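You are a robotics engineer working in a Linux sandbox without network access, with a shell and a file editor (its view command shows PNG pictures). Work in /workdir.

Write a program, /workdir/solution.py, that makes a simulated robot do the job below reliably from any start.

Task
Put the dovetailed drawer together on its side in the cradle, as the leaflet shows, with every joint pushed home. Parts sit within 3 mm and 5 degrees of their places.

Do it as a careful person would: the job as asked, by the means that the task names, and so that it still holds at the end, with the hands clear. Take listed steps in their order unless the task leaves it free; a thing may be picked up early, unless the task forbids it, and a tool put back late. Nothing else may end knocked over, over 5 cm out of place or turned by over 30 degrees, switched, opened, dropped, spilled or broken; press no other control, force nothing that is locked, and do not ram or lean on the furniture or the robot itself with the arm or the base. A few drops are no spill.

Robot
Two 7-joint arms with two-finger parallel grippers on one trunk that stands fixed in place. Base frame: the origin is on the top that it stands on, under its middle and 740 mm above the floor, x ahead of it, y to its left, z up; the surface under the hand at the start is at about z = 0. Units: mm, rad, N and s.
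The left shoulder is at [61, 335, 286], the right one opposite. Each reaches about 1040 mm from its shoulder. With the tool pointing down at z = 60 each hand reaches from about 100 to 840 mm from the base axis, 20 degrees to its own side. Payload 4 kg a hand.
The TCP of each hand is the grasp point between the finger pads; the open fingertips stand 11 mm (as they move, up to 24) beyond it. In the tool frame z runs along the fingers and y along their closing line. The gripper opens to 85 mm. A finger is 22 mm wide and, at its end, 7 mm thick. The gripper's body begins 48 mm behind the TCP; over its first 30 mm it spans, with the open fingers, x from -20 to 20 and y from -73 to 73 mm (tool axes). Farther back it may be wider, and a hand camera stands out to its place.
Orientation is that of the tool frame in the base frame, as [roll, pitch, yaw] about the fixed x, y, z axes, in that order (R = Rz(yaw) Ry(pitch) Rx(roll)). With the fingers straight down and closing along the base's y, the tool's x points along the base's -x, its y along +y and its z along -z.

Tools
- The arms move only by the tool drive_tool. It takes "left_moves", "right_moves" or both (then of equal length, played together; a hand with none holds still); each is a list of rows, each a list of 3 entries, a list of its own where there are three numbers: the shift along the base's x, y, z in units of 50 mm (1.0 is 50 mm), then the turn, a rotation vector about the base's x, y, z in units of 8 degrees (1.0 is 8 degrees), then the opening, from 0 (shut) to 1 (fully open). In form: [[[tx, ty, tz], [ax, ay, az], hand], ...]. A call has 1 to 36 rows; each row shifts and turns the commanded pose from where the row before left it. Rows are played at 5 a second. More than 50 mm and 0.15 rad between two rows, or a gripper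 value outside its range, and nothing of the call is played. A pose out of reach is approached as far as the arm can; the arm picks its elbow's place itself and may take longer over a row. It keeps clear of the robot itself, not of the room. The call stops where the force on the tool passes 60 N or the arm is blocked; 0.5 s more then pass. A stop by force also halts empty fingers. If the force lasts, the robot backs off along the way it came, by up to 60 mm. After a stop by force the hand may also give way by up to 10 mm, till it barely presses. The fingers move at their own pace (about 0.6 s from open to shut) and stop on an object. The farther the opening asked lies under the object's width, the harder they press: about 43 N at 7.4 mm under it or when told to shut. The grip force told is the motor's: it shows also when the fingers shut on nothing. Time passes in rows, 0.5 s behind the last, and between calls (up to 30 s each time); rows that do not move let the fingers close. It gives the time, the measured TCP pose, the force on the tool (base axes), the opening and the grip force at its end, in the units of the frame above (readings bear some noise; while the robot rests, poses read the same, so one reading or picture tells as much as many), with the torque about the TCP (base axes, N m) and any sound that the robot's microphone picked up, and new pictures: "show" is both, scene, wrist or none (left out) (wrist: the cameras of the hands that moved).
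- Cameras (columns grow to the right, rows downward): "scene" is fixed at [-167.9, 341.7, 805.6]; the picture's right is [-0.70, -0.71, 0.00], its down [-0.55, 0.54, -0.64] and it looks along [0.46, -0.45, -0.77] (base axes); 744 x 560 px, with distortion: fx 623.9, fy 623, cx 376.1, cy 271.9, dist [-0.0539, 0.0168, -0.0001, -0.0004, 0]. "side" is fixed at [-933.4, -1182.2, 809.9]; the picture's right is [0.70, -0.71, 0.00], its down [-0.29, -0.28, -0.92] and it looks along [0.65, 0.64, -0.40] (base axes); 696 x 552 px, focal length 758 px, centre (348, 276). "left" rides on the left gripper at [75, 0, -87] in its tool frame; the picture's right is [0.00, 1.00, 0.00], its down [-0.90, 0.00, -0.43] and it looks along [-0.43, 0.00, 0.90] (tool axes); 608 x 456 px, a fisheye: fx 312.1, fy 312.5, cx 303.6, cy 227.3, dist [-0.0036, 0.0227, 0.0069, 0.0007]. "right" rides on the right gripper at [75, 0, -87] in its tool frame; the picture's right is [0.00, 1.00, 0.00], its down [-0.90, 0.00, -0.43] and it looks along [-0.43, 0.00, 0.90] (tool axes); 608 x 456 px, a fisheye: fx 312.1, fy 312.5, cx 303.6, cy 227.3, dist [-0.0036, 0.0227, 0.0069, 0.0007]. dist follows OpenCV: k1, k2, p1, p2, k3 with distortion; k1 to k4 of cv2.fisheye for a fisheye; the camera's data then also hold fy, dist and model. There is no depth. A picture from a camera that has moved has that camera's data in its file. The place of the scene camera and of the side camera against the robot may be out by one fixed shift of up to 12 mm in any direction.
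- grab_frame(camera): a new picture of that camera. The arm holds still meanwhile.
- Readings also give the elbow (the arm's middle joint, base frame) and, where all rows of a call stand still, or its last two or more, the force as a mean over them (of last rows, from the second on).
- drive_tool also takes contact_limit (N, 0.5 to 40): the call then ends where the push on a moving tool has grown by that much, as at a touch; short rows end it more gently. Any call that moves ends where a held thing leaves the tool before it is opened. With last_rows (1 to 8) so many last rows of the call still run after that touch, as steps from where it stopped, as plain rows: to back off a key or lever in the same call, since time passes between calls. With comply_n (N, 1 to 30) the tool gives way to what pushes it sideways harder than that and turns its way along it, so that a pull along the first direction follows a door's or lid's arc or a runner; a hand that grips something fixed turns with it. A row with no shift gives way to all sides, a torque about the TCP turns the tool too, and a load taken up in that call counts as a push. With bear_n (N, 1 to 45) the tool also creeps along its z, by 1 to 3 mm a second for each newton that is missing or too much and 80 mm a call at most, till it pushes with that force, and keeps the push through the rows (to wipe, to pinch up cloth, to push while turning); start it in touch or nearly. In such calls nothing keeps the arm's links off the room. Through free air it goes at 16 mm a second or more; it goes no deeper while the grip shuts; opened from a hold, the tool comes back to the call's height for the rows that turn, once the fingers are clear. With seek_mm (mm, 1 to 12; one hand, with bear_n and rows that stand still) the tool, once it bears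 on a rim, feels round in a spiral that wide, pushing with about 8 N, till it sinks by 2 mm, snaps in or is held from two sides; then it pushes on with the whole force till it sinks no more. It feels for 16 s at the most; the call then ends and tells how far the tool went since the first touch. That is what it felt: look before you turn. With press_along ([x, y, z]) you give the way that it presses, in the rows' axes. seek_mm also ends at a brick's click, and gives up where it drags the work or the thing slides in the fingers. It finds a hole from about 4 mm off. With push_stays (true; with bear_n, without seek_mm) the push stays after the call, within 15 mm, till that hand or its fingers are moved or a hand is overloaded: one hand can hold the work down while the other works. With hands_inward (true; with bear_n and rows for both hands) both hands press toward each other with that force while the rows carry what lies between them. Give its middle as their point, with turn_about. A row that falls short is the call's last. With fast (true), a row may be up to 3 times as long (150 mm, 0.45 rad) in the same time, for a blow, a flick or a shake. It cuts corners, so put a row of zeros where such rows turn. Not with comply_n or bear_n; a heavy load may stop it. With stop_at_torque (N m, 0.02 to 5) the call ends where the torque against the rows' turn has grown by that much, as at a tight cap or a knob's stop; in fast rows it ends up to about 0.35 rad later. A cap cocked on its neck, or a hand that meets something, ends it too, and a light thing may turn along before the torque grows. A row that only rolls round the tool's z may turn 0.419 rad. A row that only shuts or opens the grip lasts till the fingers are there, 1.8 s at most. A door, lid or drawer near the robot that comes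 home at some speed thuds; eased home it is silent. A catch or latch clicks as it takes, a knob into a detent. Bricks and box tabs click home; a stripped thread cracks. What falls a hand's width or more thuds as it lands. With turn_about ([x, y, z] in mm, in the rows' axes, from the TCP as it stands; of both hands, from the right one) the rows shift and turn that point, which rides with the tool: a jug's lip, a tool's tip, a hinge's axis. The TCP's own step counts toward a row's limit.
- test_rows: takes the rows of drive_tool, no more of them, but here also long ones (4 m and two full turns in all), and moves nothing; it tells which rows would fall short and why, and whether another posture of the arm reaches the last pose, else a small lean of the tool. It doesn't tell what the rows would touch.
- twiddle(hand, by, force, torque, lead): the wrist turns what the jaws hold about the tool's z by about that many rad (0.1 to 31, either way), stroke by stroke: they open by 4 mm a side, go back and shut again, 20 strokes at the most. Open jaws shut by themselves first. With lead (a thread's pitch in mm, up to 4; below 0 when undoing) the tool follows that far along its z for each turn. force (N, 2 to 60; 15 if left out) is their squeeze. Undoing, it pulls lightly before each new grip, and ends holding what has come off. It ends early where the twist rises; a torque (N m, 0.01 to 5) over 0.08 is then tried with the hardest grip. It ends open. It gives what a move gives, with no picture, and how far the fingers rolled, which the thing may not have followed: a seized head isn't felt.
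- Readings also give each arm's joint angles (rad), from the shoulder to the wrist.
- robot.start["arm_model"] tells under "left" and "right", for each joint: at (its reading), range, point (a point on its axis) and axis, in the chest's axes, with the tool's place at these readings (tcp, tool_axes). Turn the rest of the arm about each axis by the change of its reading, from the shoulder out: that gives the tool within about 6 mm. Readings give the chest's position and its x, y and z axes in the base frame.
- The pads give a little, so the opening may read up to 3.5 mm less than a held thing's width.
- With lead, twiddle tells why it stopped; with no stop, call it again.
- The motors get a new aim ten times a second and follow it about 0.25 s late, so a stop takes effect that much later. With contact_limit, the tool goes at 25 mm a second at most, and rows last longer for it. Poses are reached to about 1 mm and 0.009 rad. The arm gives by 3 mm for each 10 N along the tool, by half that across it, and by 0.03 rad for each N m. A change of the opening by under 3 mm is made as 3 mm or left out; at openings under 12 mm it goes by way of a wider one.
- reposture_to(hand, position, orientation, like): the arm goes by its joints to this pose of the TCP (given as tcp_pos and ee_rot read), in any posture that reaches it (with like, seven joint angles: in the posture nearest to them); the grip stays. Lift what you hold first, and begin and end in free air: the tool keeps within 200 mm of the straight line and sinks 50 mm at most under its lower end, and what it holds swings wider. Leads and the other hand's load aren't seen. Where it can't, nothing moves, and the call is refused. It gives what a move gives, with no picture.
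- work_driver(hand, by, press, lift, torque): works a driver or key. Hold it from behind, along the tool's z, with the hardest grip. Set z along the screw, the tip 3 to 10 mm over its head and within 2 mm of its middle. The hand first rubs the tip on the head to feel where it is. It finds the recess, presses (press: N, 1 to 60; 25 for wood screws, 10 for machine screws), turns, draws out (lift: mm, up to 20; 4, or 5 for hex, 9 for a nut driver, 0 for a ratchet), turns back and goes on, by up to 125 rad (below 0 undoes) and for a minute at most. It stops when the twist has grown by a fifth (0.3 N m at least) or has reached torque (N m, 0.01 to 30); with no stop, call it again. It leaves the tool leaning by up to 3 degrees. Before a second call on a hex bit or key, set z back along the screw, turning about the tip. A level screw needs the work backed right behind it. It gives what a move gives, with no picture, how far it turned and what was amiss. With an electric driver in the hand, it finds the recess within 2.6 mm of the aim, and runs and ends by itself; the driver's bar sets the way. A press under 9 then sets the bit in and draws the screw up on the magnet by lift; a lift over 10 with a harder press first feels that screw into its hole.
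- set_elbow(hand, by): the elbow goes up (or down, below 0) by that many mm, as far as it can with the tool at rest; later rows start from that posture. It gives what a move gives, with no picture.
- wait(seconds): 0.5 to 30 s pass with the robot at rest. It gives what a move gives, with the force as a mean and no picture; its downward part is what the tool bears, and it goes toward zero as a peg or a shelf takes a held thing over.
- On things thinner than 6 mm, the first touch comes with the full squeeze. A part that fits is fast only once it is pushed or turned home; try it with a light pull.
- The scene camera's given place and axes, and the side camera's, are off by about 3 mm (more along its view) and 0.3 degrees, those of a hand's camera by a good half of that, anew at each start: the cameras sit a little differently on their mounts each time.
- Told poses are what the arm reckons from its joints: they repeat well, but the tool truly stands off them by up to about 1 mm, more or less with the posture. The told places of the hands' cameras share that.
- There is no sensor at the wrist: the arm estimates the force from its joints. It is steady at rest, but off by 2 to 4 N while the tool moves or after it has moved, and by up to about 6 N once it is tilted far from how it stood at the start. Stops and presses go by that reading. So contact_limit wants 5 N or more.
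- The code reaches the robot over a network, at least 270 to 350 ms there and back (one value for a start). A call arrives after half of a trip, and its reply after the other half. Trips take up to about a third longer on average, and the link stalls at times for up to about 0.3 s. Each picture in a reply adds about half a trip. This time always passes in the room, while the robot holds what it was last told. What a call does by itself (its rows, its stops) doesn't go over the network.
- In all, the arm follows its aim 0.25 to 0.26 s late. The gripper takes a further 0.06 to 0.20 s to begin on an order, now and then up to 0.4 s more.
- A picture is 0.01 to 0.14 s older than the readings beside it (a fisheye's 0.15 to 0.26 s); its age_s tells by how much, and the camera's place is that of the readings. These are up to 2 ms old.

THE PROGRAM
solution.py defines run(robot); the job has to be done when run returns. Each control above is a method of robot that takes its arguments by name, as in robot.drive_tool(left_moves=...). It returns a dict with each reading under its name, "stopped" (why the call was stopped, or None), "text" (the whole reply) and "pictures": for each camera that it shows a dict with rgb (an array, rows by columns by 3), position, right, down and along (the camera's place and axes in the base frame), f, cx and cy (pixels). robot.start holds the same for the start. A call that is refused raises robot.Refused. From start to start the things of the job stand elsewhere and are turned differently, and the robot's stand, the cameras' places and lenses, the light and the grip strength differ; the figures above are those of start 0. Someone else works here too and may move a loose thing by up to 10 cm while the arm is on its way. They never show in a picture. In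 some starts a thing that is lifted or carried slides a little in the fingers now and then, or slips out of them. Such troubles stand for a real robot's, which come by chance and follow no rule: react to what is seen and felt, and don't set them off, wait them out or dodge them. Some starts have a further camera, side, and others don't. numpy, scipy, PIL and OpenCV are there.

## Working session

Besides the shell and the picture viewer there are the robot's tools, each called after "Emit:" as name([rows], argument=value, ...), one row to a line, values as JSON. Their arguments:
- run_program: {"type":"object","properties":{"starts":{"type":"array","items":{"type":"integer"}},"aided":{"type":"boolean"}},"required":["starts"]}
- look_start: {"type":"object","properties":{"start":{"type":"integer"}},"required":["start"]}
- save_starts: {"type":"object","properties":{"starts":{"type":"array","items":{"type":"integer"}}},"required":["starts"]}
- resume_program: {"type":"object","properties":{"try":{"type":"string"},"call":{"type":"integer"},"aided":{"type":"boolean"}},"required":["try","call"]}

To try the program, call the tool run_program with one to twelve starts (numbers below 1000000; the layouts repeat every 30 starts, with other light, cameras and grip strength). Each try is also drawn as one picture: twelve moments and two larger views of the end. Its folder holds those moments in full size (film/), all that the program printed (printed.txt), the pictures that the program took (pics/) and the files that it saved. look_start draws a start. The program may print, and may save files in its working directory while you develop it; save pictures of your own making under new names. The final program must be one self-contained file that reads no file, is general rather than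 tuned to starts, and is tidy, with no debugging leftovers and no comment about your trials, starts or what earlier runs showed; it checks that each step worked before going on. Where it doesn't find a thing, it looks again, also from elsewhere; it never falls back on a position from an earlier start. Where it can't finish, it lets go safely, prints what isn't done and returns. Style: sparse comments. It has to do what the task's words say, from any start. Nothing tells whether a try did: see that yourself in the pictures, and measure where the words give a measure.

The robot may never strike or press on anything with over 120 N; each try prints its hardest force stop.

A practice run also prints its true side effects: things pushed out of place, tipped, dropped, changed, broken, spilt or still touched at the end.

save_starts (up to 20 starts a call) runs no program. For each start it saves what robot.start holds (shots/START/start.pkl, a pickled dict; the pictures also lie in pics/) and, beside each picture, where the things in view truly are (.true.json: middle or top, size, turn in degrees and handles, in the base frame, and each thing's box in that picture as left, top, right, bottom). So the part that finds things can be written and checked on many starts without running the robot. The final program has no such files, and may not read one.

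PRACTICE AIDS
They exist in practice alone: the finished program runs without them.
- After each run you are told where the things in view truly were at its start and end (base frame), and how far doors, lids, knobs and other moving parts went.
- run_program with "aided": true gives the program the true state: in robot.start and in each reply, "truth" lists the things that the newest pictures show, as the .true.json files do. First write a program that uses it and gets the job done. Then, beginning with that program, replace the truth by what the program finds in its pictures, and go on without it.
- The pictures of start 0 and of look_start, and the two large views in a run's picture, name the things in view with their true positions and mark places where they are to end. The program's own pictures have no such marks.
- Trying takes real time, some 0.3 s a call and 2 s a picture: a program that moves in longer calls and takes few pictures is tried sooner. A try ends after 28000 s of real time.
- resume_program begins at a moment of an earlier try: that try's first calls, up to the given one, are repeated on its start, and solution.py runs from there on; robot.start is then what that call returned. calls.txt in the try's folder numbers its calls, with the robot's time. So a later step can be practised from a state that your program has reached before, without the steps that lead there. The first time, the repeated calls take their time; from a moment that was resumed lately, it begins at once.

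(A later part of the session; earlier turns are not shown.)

```bash
cd /workdir; cat src/e_find.py src/f_plan.py
```

```text
# ---------------------------------------------------------------- finding things

# Colours against the grey top, as rows of log brightness, log red/green and log green/blue.
COLOURS = {
    "grey": [(-3.0, 0.02, 0.0), (-0.3, 0.0, -0.01), (0.15, -0.01, -0.02)],
    "white": [(0.3, -0.04, -0.07), (0.6, -0.05, -0.1)],
    "maple": [(-1.1, 0.21, 0.35), (-0.4, 0.15, 0.3), (0.0, 0.1, 0.23), (0.3, 0.03, 0.12), (0.5, 0.0, 0.04)],
    "beech": [(-1.7, 0.36, 0.5), (-0.8, 0.3, 0.42), (-0.3, 0.23, 0.3), (0.0, 0.17, 0.21), (0.25, 0.12, 0.14)],
    "walnut": [(-2.2, 0.45, 0.36), (-1.1, 0.31, 0.22), (-0.6, 0.22, 0.13), (-0.25, 0.15, 0.04)],
    "cherry": [(-1.7, 0.59, 0.44), (-1.0, 0.55, 0.41), (-0.4, 0.41, 0.28), (0.15, 0.24, 0.15)],
}
WOOD = ("maple", "beech", "walnut", "cherry")
SURE, GOOD, FAIR = 0.76, 0.62, 0.48
REACH = np.array([(40, -640), (560, 440)], float)
HALF_TURNS = [pose(R=np.diag(d)) for d in ((1, 1, 1), (1, -1, -1), (-1, 1, -1), (-1, -1, 1))]
ATTITUDES = np.array([np.eye(3), turn(90 * DEG * X), turn(90 * DEG * Y)])


def outline_mask(view, solid, T):
    """Half-size mask of where a solid at T (camera frame) stands in the picture."""
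    mask = np.zeros(view.size[::-1] // 2, np.uint8)
    for corners, hull in zip(solid.pieces, solid.hulls):
        P = apply(T, np.vstack([corners, corners[hull.simplices].mean(1)]))
        if P[:, 2].min() > 5:
            cv2.fillConvexPoly(mask, cv2.convexHull(np.round(view.project(P) / 2).astype(np.int32)), 1)
    return cv2.dilate(mask, np.ones((3, 3), np.uint8)) > 0


def colour_shares(view):
    """Half-size maps of how likely each pixel is of each colour; all zero where the hand hides the view."""
    if view.shares is None:
        logs = np.log(cv2.resize(view.rgb, None, fx=0.5, fy=0.5, interpolation=cv2.INTER_AREA) + 3)
        colour = np.dstack([logs[..., 1], logs[..., 0] - logs[..., 1], logs[..., 1] - logs[..., 2]])
        uv = np.dstack(np.meshgrid(*[2 * np.arange(n) + 0.5 for n in view.size // 2]))
        seen = view.shows(uv, 0) & ~outline_mask(view, *view.hand)
        camera = inv(view.from_base)
        rays = view.rays(uv) @ camera[:3, :3].T
        ground = camera[:2, 3] - rays[..., :2] * camera[2, 3] / np.minimum(rays[..., 2:], -0.01)
        on_top = seen & ((ground > REACH[0]) & (ground < REACH[1] - 100)).all(-1)
        pixels = colour[on_top if on_top.sum() > 3000 else seen]
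        top = np.array([5.0, 0.04, 0.1])
        for width in (0.14, 0.1, 0.06, 0.06):
            apart = np.linalg.norm((pixels - top) * (0.15, 1, 0.7), axis=1)
            top = np.median(pixels[apart <= max(width, np.quantile(apart, 0.05))], axis=0)
        light, red, yellow = np.moveaxis(colour - top, 2, 0)
        likely = {}
        for name, rows in COLOURS.items():
            at, reds, yellows = np.array(rows).T
            wide = (1 if name in WOOD else 0.7) * (1 + 0.5 * np.maximum(0, -light))
            far = (((red - np.interp(light, at, reds)) / 0.035) ** 2 + ((yellow - np.interp(light, at, yellows)) / 0.055) ** 2) \
                / wide ** 2 + ((light - np.clip(light, at[0], at[-1])) / 0.15) ** 2
            likely[name] = (1 + far / 8) ** -5
        total = sum(likely.values()) + 1e-9
        view.shares = {name: (seen * p / total).astype(np.float32) for name, p in likely.items()}
    return view.shares


def skin(centre, half, step):
    """Points on a box's faces, with normals as long as the area that each stands for."""
    points, normals = [], []
    counts = np.ceil(2 * np.asarray(half) / step).astype(int)
    for axis, sign in itertools.product(range(3), (1, -1)):
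        lines = [h * ((2 * np.arange(n) + 1) / n - 1) for h, n in zip(half, counts)]
        lines[axis] = [sign * half[axis]]
        P = box(*lines)
        points.append(P + centre)
        normals.append(np.tile(sign * np.eye(3)[axis] * 4 * np.prod(half) / half[axis] / len(P), (len(P), 1)))
    return np.vstack(points), np.vstack(normals)


class Thing:
    """paint lists boxes (centre, half sizes, colours) that make up its coarse look; alike are
    the half turns that leave it unchanged, unlike those that only its details tell apart."""

    def __init__(self, name, shape, paint, alike=(0,), unlike=(0,), home=None, entry=0):
        self.name, self.shape, self.paint, self.home, self.entry = name, shape, paint, home, entry
        self.alike, self.unlike = [HALF_TURNS[i] for i in alike], [HALF_TURNS[i] for i in unlike]
        self.half = np.array(paint[0][1], float)
        self.bounds = np.vstack([box(*np.c_[np.subtract(c, h), np.add(c, h)]) for c, h, _ in paint])
        self.body = Solid(np.split(self.bounds, len(paint)))
        self.core = skin(paint[0][0], np.maximum(0.1, self.half - 4), 8)[0]
        self.colours = {c for _, _, colours in paint for c in colours}
        self.loose, self.pose, self.fitted = home is not None, None, False


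class Search:
    """Looks for the poses at which a thing's coarse look covers the most pixels of its colour."""

    def __init__(self, thing, views, known, area):
        self.thing, self.views, self.area, self.rng = thing, views, area, np.random.default_rng(0)
        self.maps = []
        for view in views:
            shares = colour_shares(view)
            claims = [(other.colours, outline_mask(view, other.body, view.from_base @ other.pose)) for other in known]
            covered = sum((mask for _, mask in claims), np.zeros(shares["grey"].shape)) > 0
            maps = []
            for _, _, colours in thing.paint:
                worth = 0
                for colour, share in shares.items():
                    claimed = sum((mask for own, mask in claims if colour in own), np.zeros(share.shape)) > 0
                    gain = np.where(claimed, 0.15, 1) * colours[colour] if colour in colours else \
                        np.where(covered, 0.1, 1) * (-1 if colour == "grey" else -0.3)
                    worth = worth + gain * share
                maps.append(np.pad(worth.astype(np.float32), 1))
            self.maps.append(maps)

    def worth(self, k, patch, P):
        uv = np.clip((self.views[k].project(P) + 0.5) / 2 + 1, 0, self.views[k].size // 2 + 1).astype(int)
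        return self.maps[k][patch][uv[..., 1], uv[..., 0]]

    def score(self, p, R, step):
        total = np.zeros(len(p))
        for patch, (centre, half, _) in enumerate(self.thing.paint):
            points, normals = (a.astype(np.float32) for a in skin(centre, half, step))
            for k, view in enumerate(self.views):
                at = apply(view.from_base, p).astype(np.float32)
                near = np.flatnonzero(view.shows(view.project(at), -80))
                turned = (view.from_base[:3, :3] @ R[near]).astype(np.float32).transpose(0, 2, 1)
                P = points @ turned + at[near, None]
                area = np.maximum(0, -((normals @ turned) * P).sum(2)) / (P * P).sum(2) ** 1.5
                total[near] += (area * self.worth(k, patch, P)).sum(1) * view.focal.prod()
        return total

    def settle(self, p, R, rise):
        low = (R[:, 2] @ self.thing.bounds.T).min(1)
        p[:, :2] = np.clip(p[:, :2], *self.area)
        p[:, 2] = np.clip(p[:, 2], -low, rise - low)
        return p, R

    def scatter(self, count, attitudes):
        R = attitudes[self.rng.integers(len(attitudes), size=12 * count)]
        p, R = self.settle(np.c_[self.rng.uniform(*self.area, (len(R), 2)), np.zeros(len(R))], R, 0)
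        worths = np.array([self.worth(k, 0, apply(view.from_base, p)) for k, view in enumerate(self.views)])
        chance = np.maximum(0, worths.sum(0) / ((worths != 0).sum(0) + 0.5)) ** 2 + 1e-4
        pick = self.rng.choice(len(p), count, p=chance / chance.sum())
        return p[pick], Rotation.from_rotvec(np.outer(self.rng.uniform(0, 2 * np.pi, count), Z)).as_matrix() @ R[pick]

    def distinct(self, p, R, scores, count):
        ends = np.hstack([p, (np.abs(R) * self.thing.half).reshape(-1, 9)])
        chosen, left = [], np.argsort(-scores)
        while len(left) and len(chosen) < count:
            chosen.append(left[0])
            left = left[np.linalg.norm(ends[left] - ends[left[0]], axis=1) > 22]
        return p[chosen], R[chosen], scores[chosen]

    def best(self, attitudes, lean, rise, count=3, brood=14):
        size = self.thing.half.max()
        p, R = self.scatter(4000, attitudes)
        scores = self.score(p, R, size / 2)
        for keep, spread, step in ((30, 12, size / 3), (12, 6, size / 5), (6, 3, size / 9), (count + 1, 1.5, size / 12)):
            p, R, _ = self.distinct(p, R, scores, keep)
            scores = self.score(p, R, step)
            for _ in range(8):
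                shape = (len(p) * brood, 6)
                noise = self.rng.normal(size=shape) * self.rng.choice([0, 0, 0.5, 1.2, 3], shape) * spread
                Q = R.repeat(brood, 0)
                turns = Rotation.from_rotvec(noise[:, 3:] * (lean, lean, 1) / (size + 20)).as_matrix()
                q, Q = self.settle(p.repeat(brood, 0) + (Q @ noise[:, :3, None])[..., 0], turns @ Q, rise)
                tried = self.score(q, Q, step).reshape(-1, brood)
                better = np.flatnonzero(tried.max(1) > scores)
                pick = brood * better + tried.argmax(1)[better]
                p[better], R[better], scores[better] = q[pick], Q[pick], tried.max(1)[better]
        p, R, scores = self.distinct(p, R, scores, count)
        return [pose(a, b) for a, b, s in zip(p, R, scores) if s > max(0, 0.3 * scores[0])]


def refine(thing, T, views, known, shift=5.0, tilt=0.1, reaches=(5, 3.5, 2.5, 1.8, 1.2, 1.0)):
    """Fits a thing's edges near the pose T; the fit also gets the pose, and how much of it has the thing's colour."""
    def placed(x):
        return pose(T[:3, 3] + x[:3], turn(x[3:6]) @ T[:3, :3])

    def layout(x):
        at, slack = placed(x), np.r_[0, 0, x[6:]].reshape(-1, 2)
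        return [(view, thing.shape, pose([*off, 0]) @ view.from_base @ at, hidden)
                for view, hidden, off in zip(views, blockers, slack)]

    blockers = [[view.hand] + [(k.body, view.from_base @ k.pose) for k in known] for view in views]
    spread = [shift] * 3 + [tilt] * 3 if thing.loose else [shift, shift, 1, 0.003, 0.003, tilt]
    fit = Fit(layout, spread + [0.8] * (2 * len(views) - 2), reaches)
    fit.pose = placed(fit.x)
    fit.colour = colour_match(thing, [item[:1] + item[2:] for item in layout(fit.x)])
    points = apply(fit.pose, thing.core)
    buried = np.min([points[:, 2]] + [k.shape.gaps(apply(inv(k.pose), points)) for k in known], axis=0) < -1.5
    fit.merit = fit.quality * min(1, fit.colour / (0.7 if thing.loose else 0.5)) * max(0, 1 - 1.5 * buried.mean())
    return fit


def colour_match(thing, sights):
    points, normals = skin(*thing.paint[0][:2], 6)
    right = seen = 0
    for view, T, blockers in sights:
        P = apply(T, points)
        facing = -(normals @ T[:3, :3].T * unit(P)).sum(1)
        keep = (facing > 0) & view.shows(view.project(P))
        for solid, S in blockers:
            keep &= solid.entry(inv(S)[:3, 3], apply(inv(S), P)) > 1
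        u, v = (view.project(P[keep]) / 2).astype(int).T
        shares = colour_shares(view)
        right += sum(shares[colour][v, u] for colour in thing.colours) @ facing[keep]
        seen += sum(share[v, u] for share in shares.values()) @ facing[keep]
    return right / (seen + 1)


def best_views(T, views, count):
    def cost(view):
        P = apply(view.from_base, T[:3, 3])
        solid, S = view.hand
        hidden = not view.shows(view.project(P), 15) or solid.entry(inv(S)[:3, 3], apply(inv(S), P[None]))[0] < 1
        return np.linalg.norm(P) + 1000 * hidden
    return sorted(views, key=cost)[:count]


def polish(thing, fit, views, known, hops):
    """Tries the other ways round, and starts the fit again from poses nearby while it is poor."""
    rng = np.random.default_rng(0)
    for hop in range(hops + 1):
        if hop in (0, hops) or fit.merit > SURE:
            fit = max([fit] + [refine(thing, fit.pose @ flip, views, known) for flip in thing.unlike[1:]],
                      key=lambda f: f.evidence)
        if fit.merit > SURE or hop == hops:
            return fit
        nudge = rng.normal(size=6) * rng.choice([0, 1], 6) * (7, 7, 7, 0.08, 0.08, 0.08)
        fit = max(fit, refine(thing, fit.pose @ twist(nudge * (1 if thing.loose else np.array([1, 1, 0, 0, 0, 1]))), views, known),
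                  key=lambda f: f.merit)


def locate(thing, views, known, area=REACH):
    """The best fit of a thing anywhere in the area: first as it usually stands, then lying in any way."""
    search, best = Search(thing, views, known, area), None
    stances = [(ATTITUDES[:1], 0, 10), (ATTITUDES, 0, 10), (ATTITUDES, 1, 32)] if thing.loose else [(ATTITUDES[:1], 0, 0)] * 3
    for stance in stances:
        fits = [refine(thing, T, best_views(T, views, 4), known) for T in search.best(*stance)]
        for fit in sorted(fits, key=lambda f: -f.merit)[:2]:
            if fit.merit > 0.15:
                fit = polish(thing, fit, best_views(fit.pose, views, 4), known, 8)
                best = fit if best is None or fit.merit > best.merit else best
                if best.merit > GOOD:
                    return best
    return best


def make_things():
    """Everything to be found, large things first; homes are in the lower side's frame."""
    board = (HALF_WIDTH, BOARD / 2, INNER_HEIGHT / 2 + 8)
    middle, end, every, o = BOARD / 2 + INNER_HEIGHT / 2, HALF_LENGTH - BOARD / 2 + 0.5, (0, 1, 2, 3), (0, 0, 0)
    maple, beech, pale = {"maple": 1, "beech": 0.2}, {"beech": 1}, {"maple": 1, "beech": 1}
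    plate = [((0, y, -10), (47, 8, 4), {"walnut": 3, "cherry": 2}) for y in (-116, 116)]
    things = [
        Thing("cradle", CRADLE, [((0, 0, -5), (44, 108, 7), pale), ((0, 0, 4), (27, 85, 2), maple)] + plate, unlike=(0, 3)),
        Thing("slotted block", BLOCK, [(o, (100, 37.5, 15), beech)]),
        Thing("bottom", PANEL, [(o, (2, 85, 51), pale)], alike=every, home=pose([19, 0, middle - 0.3]), entry=112),
        Thing("panel block", PANEL_BLOCK, [(o, (27.5, 60, 15), beech)]),
        *[Thing(name + " divider", DIVIDER, [(o, (22, 4, 52), {"cherry": 1})], alike=every,
                home=pose([-6.2, y, middle - 0.6]), entry=GROOVE_DEPTH) for name, y in (("first", HOUSING), ("second", -HOUSING))],
        Thing("upper side", UPPER, [(o, (HALF_WIDTH, HALF_LENGTH - 2, BOARD / 2), maple)], unlike=every,
              home=pose([0, 0, 2 * middle]), entry=PIN_LENGTH),
        Thing("back", BACK, [(o, board, maple)], unlike=every, home=pose([0, -end, middle]), entry=PIN_LENGTH),
        Thing("front", FRONT, [(o, board, {"walnut": 1})], unlike=every, home=pose([0, end, middle]), entry=PIN_LENGTH),
        Thing("board rest", REST, [((0, 0, -3.5), (58, 7, 3.5), beech)] + [((x, 0, 0), (7, 34, 7), beech) for x in (-65, 65)])]
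    return {thing.name: thing for thing in things}


# ---------------------------------------------------------------- choosing grasps

def column(x, y, radius, top):
    return prism([(x + radius * np.cos(t), y + radius * np.sin(t)) for t in np.arange(10) * np.pi / 5], (0, top))


STAND = Shape([box((-60, 72), (-45, 45), (0, 105)), column(0, 0, 26, 450),
               column(61, 335, 55, 340), column(61, -335, 55, 340)], step=8)
CLEAR_HEIGHT, TALL = 160, 280


@functools.lru_cache(maxsize=None)
def hand_solid(width):
    return Solid(hand_pieces(width) + WRIST_PIECES)


class Grasp:
    """A way to hold a part: hold is its pose in the tool's frame, span its thickness between the pads."""

    def __init__(self, hold, span, cost):
        self.hold, self.span, self.cost = hold, span, cost
        self.opening = int(min(85, span + 22))


def grasps(part, T):
    """The ways to hold a part that lies at T, with the tool coming from above."""
    R, corners = T[:3, :3], apply(T, part.shape.corners if part.shape is not FRONT else BACK.corners)
    thin, wide, long = R.T[np.argsort(part.half)]
    frames = [(thin, long, 0), (thin, wide, 0), (wide, long, 0)]
    if abs(long[2]) < 0.6 and min(abs(thin[2]), abs(wide[2])) > 0.2:
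        frames.append((unit(np.cross(long, Z)), long, 3))
    for closing, along, skew in frames + [(wide, thin, 0)]:
        down = np.cross(closing, along)
        down *= -np.sign(down[2])
        span, length, depth = (np.ptp(corners @ axis) for axis in (closing, along, down))
        if span > 70 or down[2] > -0.5:
            continue
        across = (corners @ closing).max() - span / 2 - T[:3, 3] @ closing
        top = (corners @ down).min() - T[:3, 3] @ down
        pad = pad_pieces(span)[0] * (1, 0, 1)
        room = max(0, length / 2 - 14)
        for tilt, side, s in itertools.product(np.arange(-60, 61, 15) * DEG, (1, -1), np.linspace(-room, room, 7 if room > 20 else 1)):
            z = turn(tilt * closing) @ down
            axes = np.array([np.cross(side * closing, z), side * closing, z]).T
            if z[2] > -0.45 or skew and abs(tilt) > 0.3:
                continue
            tip = (pad @ axes.T @ down).max()
            bite = depth - 2 if skew else min(33, depth - 1.5)
            tool = pose(T[:3, 3] + across * closing + (s if room > 20 else 0) * along + (top + bite - tip) * down, axes)
            yield Grasp(inv(tool) @ T, span, skew + 3 * (span > 20))


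class Planner:
    """Rates tool poses by how well they keep off the things around."""

    def __init__(self, part, things):
        self.solids = [(STAND, np.eye(4))] + [(t.shape, t.pose) for t in things]
        self.points = np.vstack([apply(T, shape.points[::2]) for shape, T in self.solids])
        outline = ConvexHull(np.vstack([self.points[:, :2], apply(part.pose, part.bounds)[:, :2]])).equations
        self.far_side = outline[outline[:, 0] > 0.5]

    def cost(self, tool, width):
        """Infinite where the hand would touch something on its last way in."""
        if tool[2, 2] > -0.45:
            return np.inf
        hand = hand_solid(width)
        corners = apply(tool, hand.corners)
        if corners[:, 2].min() < 0.8:
            return np.inf
        P = apply(inv(tool), self.points)
        P = P[(np.abs(P[:, :2]) < 110).all(1) & (P[:, 2] < 45)]
        gap = min(hand.gaps(np.vstack([P, P + 25 * Z])).min(initial=30), *[
            shape.gaps(apply(inv(T), corners)).min() for shape, T in self.solids if len(shape.pieces) < 8])
        # what stands beyond the things that were found is unknown, and may be tall
        outside = (corners[corners[:, 2] < TALL, :2] @ self.far_side[:, :2].T + self.far_side[:, 2]).max(initial=0)
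        lean = np.arccos(-tool[2, 2])
        return np.inf if gap < 1.5 or outside > 85 else 4 / gap + max(0, outside - 50) / 20 + 2 * lean ** 2 + 0.3 * (1 + tool[0, 0])


def fits_in_hand(part, grasp):
    hand = Solid(hand_solid(int(grasp.span) + 8).pieces[2:])
    return hand.gaps(apply(grasp.hold, part.shape.points[::3])).min() > 1.5
```

```bash
cd /workdir; cat src/g_job.py; cat tools/x_debug.py tools/b.sh tools/resume.py tools/ov.py tools/logs.py tools/load.py
```

```text
# ---------------------------------------------------------------- the job

ORDER = ("front", "back", "bottom", "first divider", "second divider", "upper side")
RAILS = Solid(cradle_pieces())
LOOKOUTS = {"right": [(410, -360), (410, -110), (230, -130), (230, -430)],
            "left": [(410, 300), (410, 80), (230, 60), (230, 250)]}
PARKING = {"left": pose([300, 450, 360], DOWN), "right": pose([300, -520, 360], DOWN)}


class Job:
    def __init__(self, robot):
        self.hands = [Hand(robot, "right"), Hand(robot, "left")]
        self.things = make_things()
        self.cradle, self.parts = self.things["cradle"], [self.things[name] for name in ORDER]
        self.views = []

    def known(self, *but):
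        return [t for t in self.things.values() if t.pose is not None and t not in but]

    # ---- getting about

    @staticmethod
    def bulk(load=None, hold=None):
        """Corners of the hand and its load, in the tool's frame."""
        points = hand_solid(85).corners
        return np.vstack([points, apply(hold, load.bounds)]) if load else points

    @staticmethod
    def raised(tool, bulk, extra=0):
        """The pose above, at which the hand and its load pass over everything."""
        return shifted(tool, max(0, CLEAR_HEIGHT + extra - apply(tool, bulk)[:, 2].min()) * Z)

    def sweeps_clear(self, hand, start, end, bulk):
        swept = np.array([apply(hand.arm.tool_at(q), bulk) for q in np.linspace(start, end, 16)])
        low = swept[swept[..., 2] < TALL]
        return swept[..., 2].min() > CLEAR_HEIGHT - 22 and STAND.gaps(swept.reshape(-1, 3)).min() > 8 and \
            low[:, 0].max(initial=0) < max(swept[[0, -1], :, 0].max(), 400) + 15

    def travel(self, hand, goal, *then, show=None):
        """Up, across and down to the goal, in a posture that suits the poses to come; False if out of reach."""
        for other in self.hands:
            if other is not hand and goal is not PARKING[hand.name]:
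                self.park(other)
        bulk = self.bulk(hand.load, hand.hold)
        for extra in (0, 45, 90, 135, 180, 225):
            start, end = (self.raised(T, bulk, extra) for T in (hand.aim, goal))
            joints = hand.arm.posture([end, goal, *then])[1]
            if joints is None:
                return False
            if np.abs(joints - hand.joints).max() < 0.45:
                way = hand.path(hand.aim, start) + [start] + hand.path(start, end) + [end]
                break
            if start[2, 3] > hand.aim[2, 3] + 1:
                self.drive(hand, hand.path(hand.aim, start))
            if self.sweeps_clear(hand, hand.joints, joints, bulk) and hand.swing(end, joints):
                way = []
                break
        else:
            return False
        note("travel", hand.name, extra=extra, swing=not way, off=twist_of(inv(end) @ hand.tool) if not way else 0, dq=hand.joints - joints, t=hand.reply["time_s"])
        self.drive(hand, way + hand.path(end, goal) + [goal], show)
        return True

    @staticmethod
    def drive(hand, poses, show=None, **options):
        stopped = hand.play(poses, show, **options)
        if stopped:
            raise Setback(f"the {hand.name} hand was stopped on its way: {stopped}")

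    def park(self, hand):
        if np.linalg.norm(hand.aim[:3, 3] - PARKING[hand.name][:3, 3]) > 20:
            self.travel(hand, PARKING[hand.name])

    def look_from(self, hand, spot):
        for yaw in (0, -0.4, 0.4, -0.8, 0.8):
            if self.travel(hand, pose(spot, turn(yaw * Z) @ DOWN), show="wrist"):
                return [hand.view()]
        return []

    # ---- finding

    def survey(self, offset=0):
        self.views = [view for hand in self.hands for x, y in LOOKOUTS[hand.name]
                      for view in self.look_from(hand, [x - abs(offset), y + offset, 330])]
        for thing in self.known():
            if not self.follow(thing, best_views(thing.pose, self.views, 4)):
                thing.pose = None
        for thing in self.things.values():
            if thing.pose is None:
                self.accept(thing, locate(thing, self.views, self.known()))
            if thing is self.cradle and thing.pose is not None:
                self.review(best_views(thing.pose, self.views, 4), self.parts)

    def accept(self, thing, fit):
        if fit is None or fit.merit < (FAIR if thing.loose or thing is self.cradle else 0.3):
            return False
        thing.pose = fit.pose
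        return True

    def follow(self, thing, views, hops=4):
        """Updates a thing's pose if these views show it near where it was."""
        known = self.known(thing)
        return self.accept(thing, polish(thing, refine(thing, thing.pose, views, known, 4, 0.05), views, known, hops))

    def inspect(self, centre):
        hand = min(self.hands, key=lambda h: np.linalg.norm(h.arm.shoulder - centre))
        return [view for dx, dy in ((-20, -70), (-20, 70), (40, 0))
                for view in self.look_from(hand, [np.clip(centre[0] + dx, 160, 430), centre[1] + dy, 270])]

    def find(self, part):
        """Looks for a part where it was, then round there, then everywhere."""
        if part.pose is not None:
            centre = part.pose[:3, 3]
            views = self.inspect(centre)
            area = np.clip([centre[:2] - 150, centre[:2] + 150], *REACH)
            if views and self.accept(part, locate(part, views, self.known(part), area)):
                return
        for offset in (0, 45):
            part.pose = None
            self.survey(offset)
            if part.pose is not None:
                return
        raise Setback(f"the {part.name} is nowhere to be seen")

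    def review(self, views, parts):
        """Checks which of these parts sit in their places."""
        for part in parts:
            home = self.cradle.pose @ part.home
            fit = refine(part, home, views, self.known(part), 2, 0.02)
            off = twist_of(inv(home) @ fit.pose)
            part.fitted = fit.merit > FAIR and np.linalg.norm(off[:3]) < 2.6 and np.linalg.norm(off[3:]) < 4 * DEG
            note("review", part.name, fit=fit, off=off, ok=part.fitted)
            if fit.merit > FAIR:
                part.pose = fit.pose

    # ---- picking

    def options(self, part, T, goals, planner):
        """Grasps that suit both the part at T and one of the goals, best first."""
        found = []
        for grasp in grasps(part, T):
            ends = [(planner.cost(goal @ inv(grasp.hold), int(grasp.span) + 10), goal) for goal in goals]
            ends = [end for end in ends if end[0] < np.inf]
            start = planner.cost(T @ inv(grasp.hold), grasp.opening) if ends else np.inf
            if start < np.inf and fits_in_hand(part, grasp):
                for cost, goal in ends:
                    lever = np.linalg.norm((goal @ inv(grasp.hold))[:2, 3] - goal[:2, 3])
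                    found.append((grasp.cost + start + 1.5 * cost + lever / 25, grasp, goal))
        return sorted(found, key=lambda option: option[0])

    def reachable(self, part, options):
        """The hand, grasp and goal that cost least, the strain on the arm included."""
        best = np.inf, None
        for (cost, grasp, goal), hand in itertools.product(options, self.hands):
            if cost < best[0]:
                start, end = (T @ inv(grasp.hold) for T in (part.pose, goal))
                bulk = self.bulk(part, grasp.hold)
                cost += np.linalg.norm(hand.arm.shoulder - start[:3, 3]) / 500
                cost += hand.arm.posture([start @ pose(-100 * Z), start, self.raised(start, bulk)])[0]
                cost += hand.arm.posture([self.raised(end, bulk), end])[0]
                best = min(best, (cost, (hand, grasp, goal)), key=lambda option: option[0])
        if best[1]:
            hand, grasp, goal = best[1]
            note("plan", part.name, hand=hand.name, cost=best[0], span=grasp.span, start=twist_of(part.pose @ inv(grasp.hold) @ pose(R=DOWN)), end=twist_of(goal @ inv(grasp.hold) @ pose(R=DOWN)))
        return best[1]

    def plan(self, part):
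        planner = Planner(part, self.known(part))
        homes = [self.cradle.pose @ part.home @ flip for flip in part.alike]
        choice = self.reachable(part, self.options(part, part.pose, homes, planner))
        if choice:
            return (*choice, True)
        raise Setback(f"there is no way to take hold of the {part.name}")

    def pick(self, hand, part, grasp):
        """Returns False if the part isn't where it was seen."""
        hand.opening, views = grasp.opening / 85, []
        for back in (100, 50):
            before, goal = part.pose, part.pose @ inv(grasp.hold) @ pose(-back * Z)
            if views:
                hand.move(goal, rest=2, show="wrist")
            elif not self.travel(hand, goal, goal @ pose(back * Z), show="wrist"):
                return False
            views.append(hand.view())
            if not self.follow(part, views):
                return False
            part.pose = min((part.pose @ flip for flip in part.alike), key=lambda T: angle_between(T, before))
            note("approach", part.name, off=twist_of(inv(before) @ part.pose))
            if angle_between(part.pose, before) > 0.25 or np.linalg.norm((part.pose - before)[:3, 3]) > 15:
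                return False
        goal = part.pose @ inv(grasp.hold)
        goal[2, 3] += max(0, 1.5 - apply(goal, hand_solid(int(grasp.span)).corners)[:, 2].min())
        hand.move(goal @ pose(-45 * Z), rest=0)
        if hand.move(goal, pace=6, contact_limit=8) and np.linalg.norm((hand.tool - goal)[:3, 3]) > 3:
            hand.move(goal @ pose(-60 * Z))
            raise Setback(f"the fingers met something on their way to the {part.name}")
        hand.grip(0)
        note("grip", part.name, width=hand.width, squeeze=hand.squeeze, force=hand.force)
        if not grasp.span - 3.6 < hand.width < grasp.span + 5:
            hand.grip(grasp.opening)
            hand.move(goal @ pose(-60 * Z))
            raise Setback(f"the fingers missed the {part.name}")
        hand.load, hand.span, hand.hold = part, grasp.span, inv(hand.tool) @ part.pose
        hand.hold[:3, :3], hand.hold[1, 3] = grasp.hold[:3, :3], grasp.hold[1, 3]
        hand.move(shifted(hand.aim, 30 * Z), pace=10, rest=0)
        return True

    # ---- fitting

    def sight(self, hand, slack=0.0):
        """Measures the lower side, the fitted parts and the held part against each other in one picture."""
        view, fitted, held = hand.view(), [p for p in self.parts if p.fitted], [hand.load] if hand.load else []
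        shapes = [SIDE] + [p.shape for p in fitted + held]

        def poses(x):
            frame, *rest = [twist(part) for part in x.reshape(-1, 6)]
            frame = self.cradle.pose @ frame
            return [frame] + [frame @ p.home @ T for p, T in zip(fitted, rest)] + [hand.tool @ rest[-1] @ hand.hold for _ in held]

        def layout(x):
            placed = [(shape, view.from_base @ T) for shape, T in zip(shapes, poses(x))]
            return [(view, shape, T, [view.hand, (RAILS, placed[0][1])] + placed[:i] + placed[i + 1:])
                    for i, (shape, T) in enumerate(placed)]

        spread = [2, 2, 1.5, 0.003, 0.003, 0.005] + [0.5, 1, 0.4, 0.015, 0.008, 0.01] * len(fitted) \
            + [0.2 + slack, 0.2, 0.2 + slack, 0.003, 0.002 + slack / 60, 0.003] * len(held)
        start = np.r_[twist_of(inv(self.cradle.pose) @ self.frame), np.zeros(len(spread) - 6)]
        fit = Fit(layout, spread, (6, 4, 3, 2, 1.4, 1, 1), start)
        self.frame, *rest = poses(fit.x)
        for part, T, hits in zip(fitted + held, rest, fit.hits[1:]):
            part.pose, part.seen = T, hits.sum() / (len(hits) + 5)
        if held:
            hand.hold = inv(hand.tool) @ hand.load.pose
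        note("sight", held and held[0].name, fit=fit, layout=layout, q=[h.mean() if len(h) else 0 for h in fit.hits], n=[len(h) for h in fit.hits],
             x=list(fit.x.reshape(-1, 6)))

    def seat(self, part):
        """Where the part has to go; the bottom and the upper side follow the front and the back."""
        T = part.home
        if part.half[1] > 50:
            level = (0, 0, INNER_HEIGHT / 2)
            a, b = (apply(inv(self.frame) @ end.pose, level) - apply(end.home, level) for end in self.parts[:2])
            T = pose((a + b) / 2 * (1, 1, 0), turn((b - a)[0] / (2 * HALF_LENGTH - BOARD) * Z)) @ T
        return pose((self.frame @ T)[:3, 3], turn(spin_of((self.frame @ T)[:3, :3]) * Z))

    def insert(self, hand, part, goal):
        flip = min(part.alike, key=lambda f: angle_between(self.cradle.pose @ part.home @ f, goal))
        hand.hold, self.frame = hand.hold @ flip, self.cradle.pose
        wide = part.half[1] > 50
        aside = (-45, 0) if wide else (0, -np.sign(part.home[1, 3]) * 22)
        sweep = np.array((0, 1.2) if part.shape is DIVIDER else (1.2, 0.5))

        def over(height, offset=(0, 0)):
            return self.seat(part) @ pose([*offset, height]) @ inv(hand.hold)

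        def error():
            return twist_of(inv(self.seat(part)) @ hand.tool @ hand.hold)

        def wiggle(top, bottom, sweep, sink=0.3):
            heights = np.arange(top, bottom, -sink)
            k = np.arange(len(heights))
            offsets = sweep * np.sin(np.c_[k * np.pi / 3, k * np.pi / 3 if sweep[0] < sweep[1] else k * np.pi / 8])
            stop = hand.play([over(h, o) for h, o in zip(heights, offsets)] + [over(bottom)], contact_limit=12)
            note("wiggle", part.name, to=bottom, error=error(), force=hand.force, stop=bool(stop))
            return not stop and error()[2] < bottom + 2.5

        if not self.travel(hand, over(part.entry + 45, aside), "wrist"):
            raise Setback("the cradle is out of reach")
        for attempt in range(4):
            if attempt:
                hand.move(over(part.entry + 45), pace=8, rest=0)
                hand.move(over(part.entry + 45, aside), rest=2, show="wrist")
            self.sight(hand, 2)
            hand.move(over(part.entry + 45), rest=0)
            hand.move(over(part.entry + 5), pace=8, rest=2, show="wrist", contact_limit=10)
            self.sight(hand)
            hand.move(over(part.entry + 3), rest=2)
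            note("hover", part.name, error=error())
            if not wiggle(part.entry + 2, part.entry - (22 if part.shape is PANEL else 4), sweep * (1 + 0.2 * attempt)):
                continue
            if part.shape is PANEL:
                self.sight(hand)
            if wide:
                stop = hand.move(over(6.5), pace=3, contact_limit=12)
                note("down", part.name, error=error(), force=hand.force, stop=bool(stop))
                if stop or not wiggle(6.5, 0.5, np.array((1.0, 0)) if part.shape is PANEL else np.array((0.4, 1.0))):
                    continue
            hand.move(over(0), pace=2, contact_limit=14)
            hand.move(over(-5), pace=2, rest=2)
            note("press", part.name, error=error(), force=hand.force)
            if error()[2] < 2:
                break
        else:
            raise Setback(f"the {part.name} doesn't go in")
        part.fitted = True
        self.release(hand)
        self.sight(hand)

    def release(self, hand):
        hand.load = None
        hand.grip(hand.span + 12)
        hand.move(hand.aim @ pose(-80 * Z), pace=20, rest=2, show="wrist")

    def run(self):
        for hand in self.hands:
            hand.calibrate(hand.view())
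            hand.move(pose([*hand.aim[:2, 3], max(340, hand.aim[2, 3])], hand.aim[:3, :3]))
        self.survey()
        for _ in range(10):
            part = next((p for p in self.parts if not p.fitted), None)
            if part is None:
                break
            try:
                if part.pose is None:
                    self.find(part)
                hand, grasp, goal, direct = self.plan(part)
                if not self.pick(hand, part, grasp):
                    self.find(part)
                    continue
                self.insert(hand, part, goal)
            except Setback as why:
                print(why)
                break
        for hand in self.hands:
            self.park(hand)


def run(robot):
    Job(robot).run()

import pickle, time, traceback
np.set_printoptions(precision=2,suppress=True,linewidth=250)
LOG=[]; CALLS=[0]; OUT=open('notes.txt','w'); T0=time.time()
def fmt(v):
    if isinstance(v,Fit): return 'q%.2f'%v.quality+(' c%.2f m%.2f'%(v.colour,v.merit) if hasattr(v,'merit') else '')+' n%d'%v.count
    if isinstance(v,np.ndarray) and v.shape==(6,): return '[%.2f %.2f %.2f | %.0f %.0f %.0f]'%tuple(v*[1,1,1,1e3,1e3,1e3])
    if isinstance(v,(list,tuple)): return '('+' '.join(map(fmt,v))+')'
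    if isinstance(v,(float,np.floating)): return '%.2f'%v
    return str(v)
def note(tag,name='',**k):
    lay=k.pop('layout',None)
    OUT.write('#%d v%d %s %s '%(CALLS[0],len(LOG)-1,tag,name)+' '.join(f'{a}={fmt(b)}' for a,b in k.items())+'\n'); OUT.flush()
    if lay is not None:
        names={id(v):n for n,v in globals().items() if isinstance(v,Shape)}
        pl=lay(k['fit'].x)
        LOG[-1][2].setdefault('overlay',[]).extend((names[id(sh)],T,m[0],h) for (v,sh,T,_),m,h in zip(pl,k['fit'].matches,k['fit'].hits))
_view=Hand.view
def view(self):
    v=_view(self); d=dict(v.__dict__); d['rgb']=v.rgb.astype(np.uint8); d['hand']=None
    job=JOB[0]
    LOG.append(('view',d,dict(hand=self.name,width=self.width,truth=self.reply.get('truth'),load=self.load and self.load.name,hold=self.hold,call=CALLS[0],
        things={n:(t.pose,t.fitted) for n,t in job.things.items()})))
    return v
Hand.view=view
_accept=Job.accept
def accept(self,thing,fit):
    ok=_accept(self,thing,fit)
    note('accept',thing.name,ok=ok,**({} if fit is None else dict(fit=fit,pose=twist_of(fit.pose))))
    return ok
Job.accept=accept
_play=Hand.play
def play(self,*a,**k):
    try: r=_play(self,*a,**k)
    except Setback as e:
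        note('SETBACK',str(e),text=self.reply['text'][-300:],w=self.width); raise
    if r and 'changed by as much' not in r: note('STOP',r,f=self.force)
    extra=[l for l in self.reply['text'].split('\n') if any(w in l for w in ('thud','click','sound','slid','slip','heard'))]
    if extra: note('TEXT',str(extra))
    return r
Hand.play=play
class Counting:
    def __init__(s,r): s.r=r; s.start=r.start; s.Refused=r.Refused
    def __getattr__(s,n):
        f=getattr(s.r,n)
        def g(**k):
            CALLS[0]+=1; r=f(**k)
            if n=='test_rows' and 'short' in r['text']: note('TEST',r['text'][:420].replace('\n',' '))
            return r
        return g
JOB=[None]
def run(robot):
    try:
        JOB[0]=Job(Counting(robot))
        if 'STATE' in globals(): experiment(JOB[0],begin(JOB[0]))
        else: JOB[0].run()
        print('fitted',[int(p.fitted) for p in JOB[0].parts],'calls',CALLS[0],'views',len(LOG))
    except Exception: print(traceback.format_exc()[-700:])
    finally: pickle.dump(LOG,open('log.pkl','wb'))
cd /workdir; cat src/*.py tools/x_debug.py > solution.py; python -m pyflakes solution.py 2>/dev/null; python -c "import ast;ast.parse(open('/workdir/solution.py').read())"
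"""resume.py RUN VIEW [experiment.py] : builds solution.py that starts from the state logged at that view"""
import sys,pickle,glob,base64
log=pickle.load(open(f'/workdir/runs/{sys.argv[1]}/log.pkl','rb')); i=int(sys.argv[2]); k=log[i][2]
st=dict(things={n:(None if p is None else p.tolist(),f) for n,(p,f) in k['things'].items()},hand=k['hand'],load=k['load'],hold=None if k['hold'] is None else k['hold'].tolist(),
        mounts={e[2]['hand']:e[1]['mount'].tolist() for e in log[:i+1] if e is log[i] or e is not log[0] and e is not log[1]},width=k['width'],extra=k.get('extra'))
src=''.join(open(f).read() for f in sorted(glob.glob('/workdir/src/*.py')))+open('/workdir/tools/x_debug.py').read()
src+='\nSTATE='+repr(st).replace('np.True_','True').replace('np.False_','False')+'''
def begin(job):
    for n,(p,f) in STATE['things'].items(): job.things[n].pose=None if p is None else np.array(p); job.things[n].fitted=f
    for h in job.hands:
        h.mount=np.array(STATE['mounts'].get(h.name,MOUNT))
        if h.name==STATE['hand']:
            me=h
            if STATE['load']: h.load=job.things[STATE['load']]; h.hold=np.array(STATE['hold']); h.span=h.width; h.opening=0
    job.frame=job.cradle.pose
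    return me
'''
src+=open(sys.argv[3]).read() if len(sys.argv)>3 else '\ndef experiment(job,hand): job.work()\n'
open('/workdir/solution.py','w').write(src); print('call',k['call'],k['hand'],k['load'])
from logs import *
run=sys.argv[1]; log=load_log(run); sc=float(sys.argv[2]); ims=[]
roi=[int(a) for a in sys.argv[3].split(',')] if ',' in sys.argv[3] else None
for a in sys.argv[4:]:
    raw=a.endswith('r'); i=int(a.rstrip('r')); _,v,k=log[i]
    im=cv2.resize((255*(v.rgb/255)**0.75).astype(np.uint8),None,fx=sc,fy=sc,interpolation=cv2.INTER_CUBIC)
    if not raw:
      for n,T,idx,hits in k.get('overlay',[]):
        uv=v.project(apply(T,getattr(S,n).points[idx]))
        for p,h in zip(uv,hits): cv2.circle(im,tuple(int(round(c*16)) for c in (p+0.5)*sc-0.5),int(16*max(.8,sc/3.5)),(0,160,255) if h>0.5 else (255,0,0),-1,cv2.LINE_AA,4)
    if roi: im=im[int(roi[1]*sc):int(roi[3]*sc),int(roi[0]*sc):int(roi[2]*sc)].copy()
    cv2.putText(im,a,(5,22),0,.8,(255,255,0),2); ims.append(im)
sheet(ims,'tmp/a.png',1900)
from load import *
def load_log(run):
    out=[]
    for tag,d,k in pickle.load(open(glob.glob(f'/workdir/runs/{run}/log.pkl')[0],'rb')):
        v=View.__new__(View); v.__dict__.update(d); v.rgb=v.rgb.astype(np.float32); v.shares=None
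        v.hand=(Solid(hand_pieces(k.get('width',85))),inv(v.mount)); out.append((tag,v,k))
    return out
def things(log):
    d={}
    for _,_,k in log:
        for t in k.get('truth') or []: d[(t['name'],tuple(t.get('centre',[0])))]=t
    return list(d.values())
if __name__=='__main__':
    ims=[]
    for r in sys.argv[1:]:
        ims+=[cv2.resize(v.rgb.astype(np.uint8),None,fx=.78,fy=.78,interpolation=cv2.INTER_AREA) for t,v,k in load_log(r) if t!='start']
    sheet(ims,'tmp/a.png',1920)
import sys,pickle,time,glob,json; sys.path[:0]=['/workdir/tools','/workdir/tmp']
open('/workdir/tmp/S.py','w').write(''.join(open(f).read() for f in sorted(glob.glob('/workdir/src/*.py'))))
import S; from S import *; from dbg import *
np.set_printoptions(precision=2,suppress=True,linewidth=200)
S.note=lambda *a,**k:None
```

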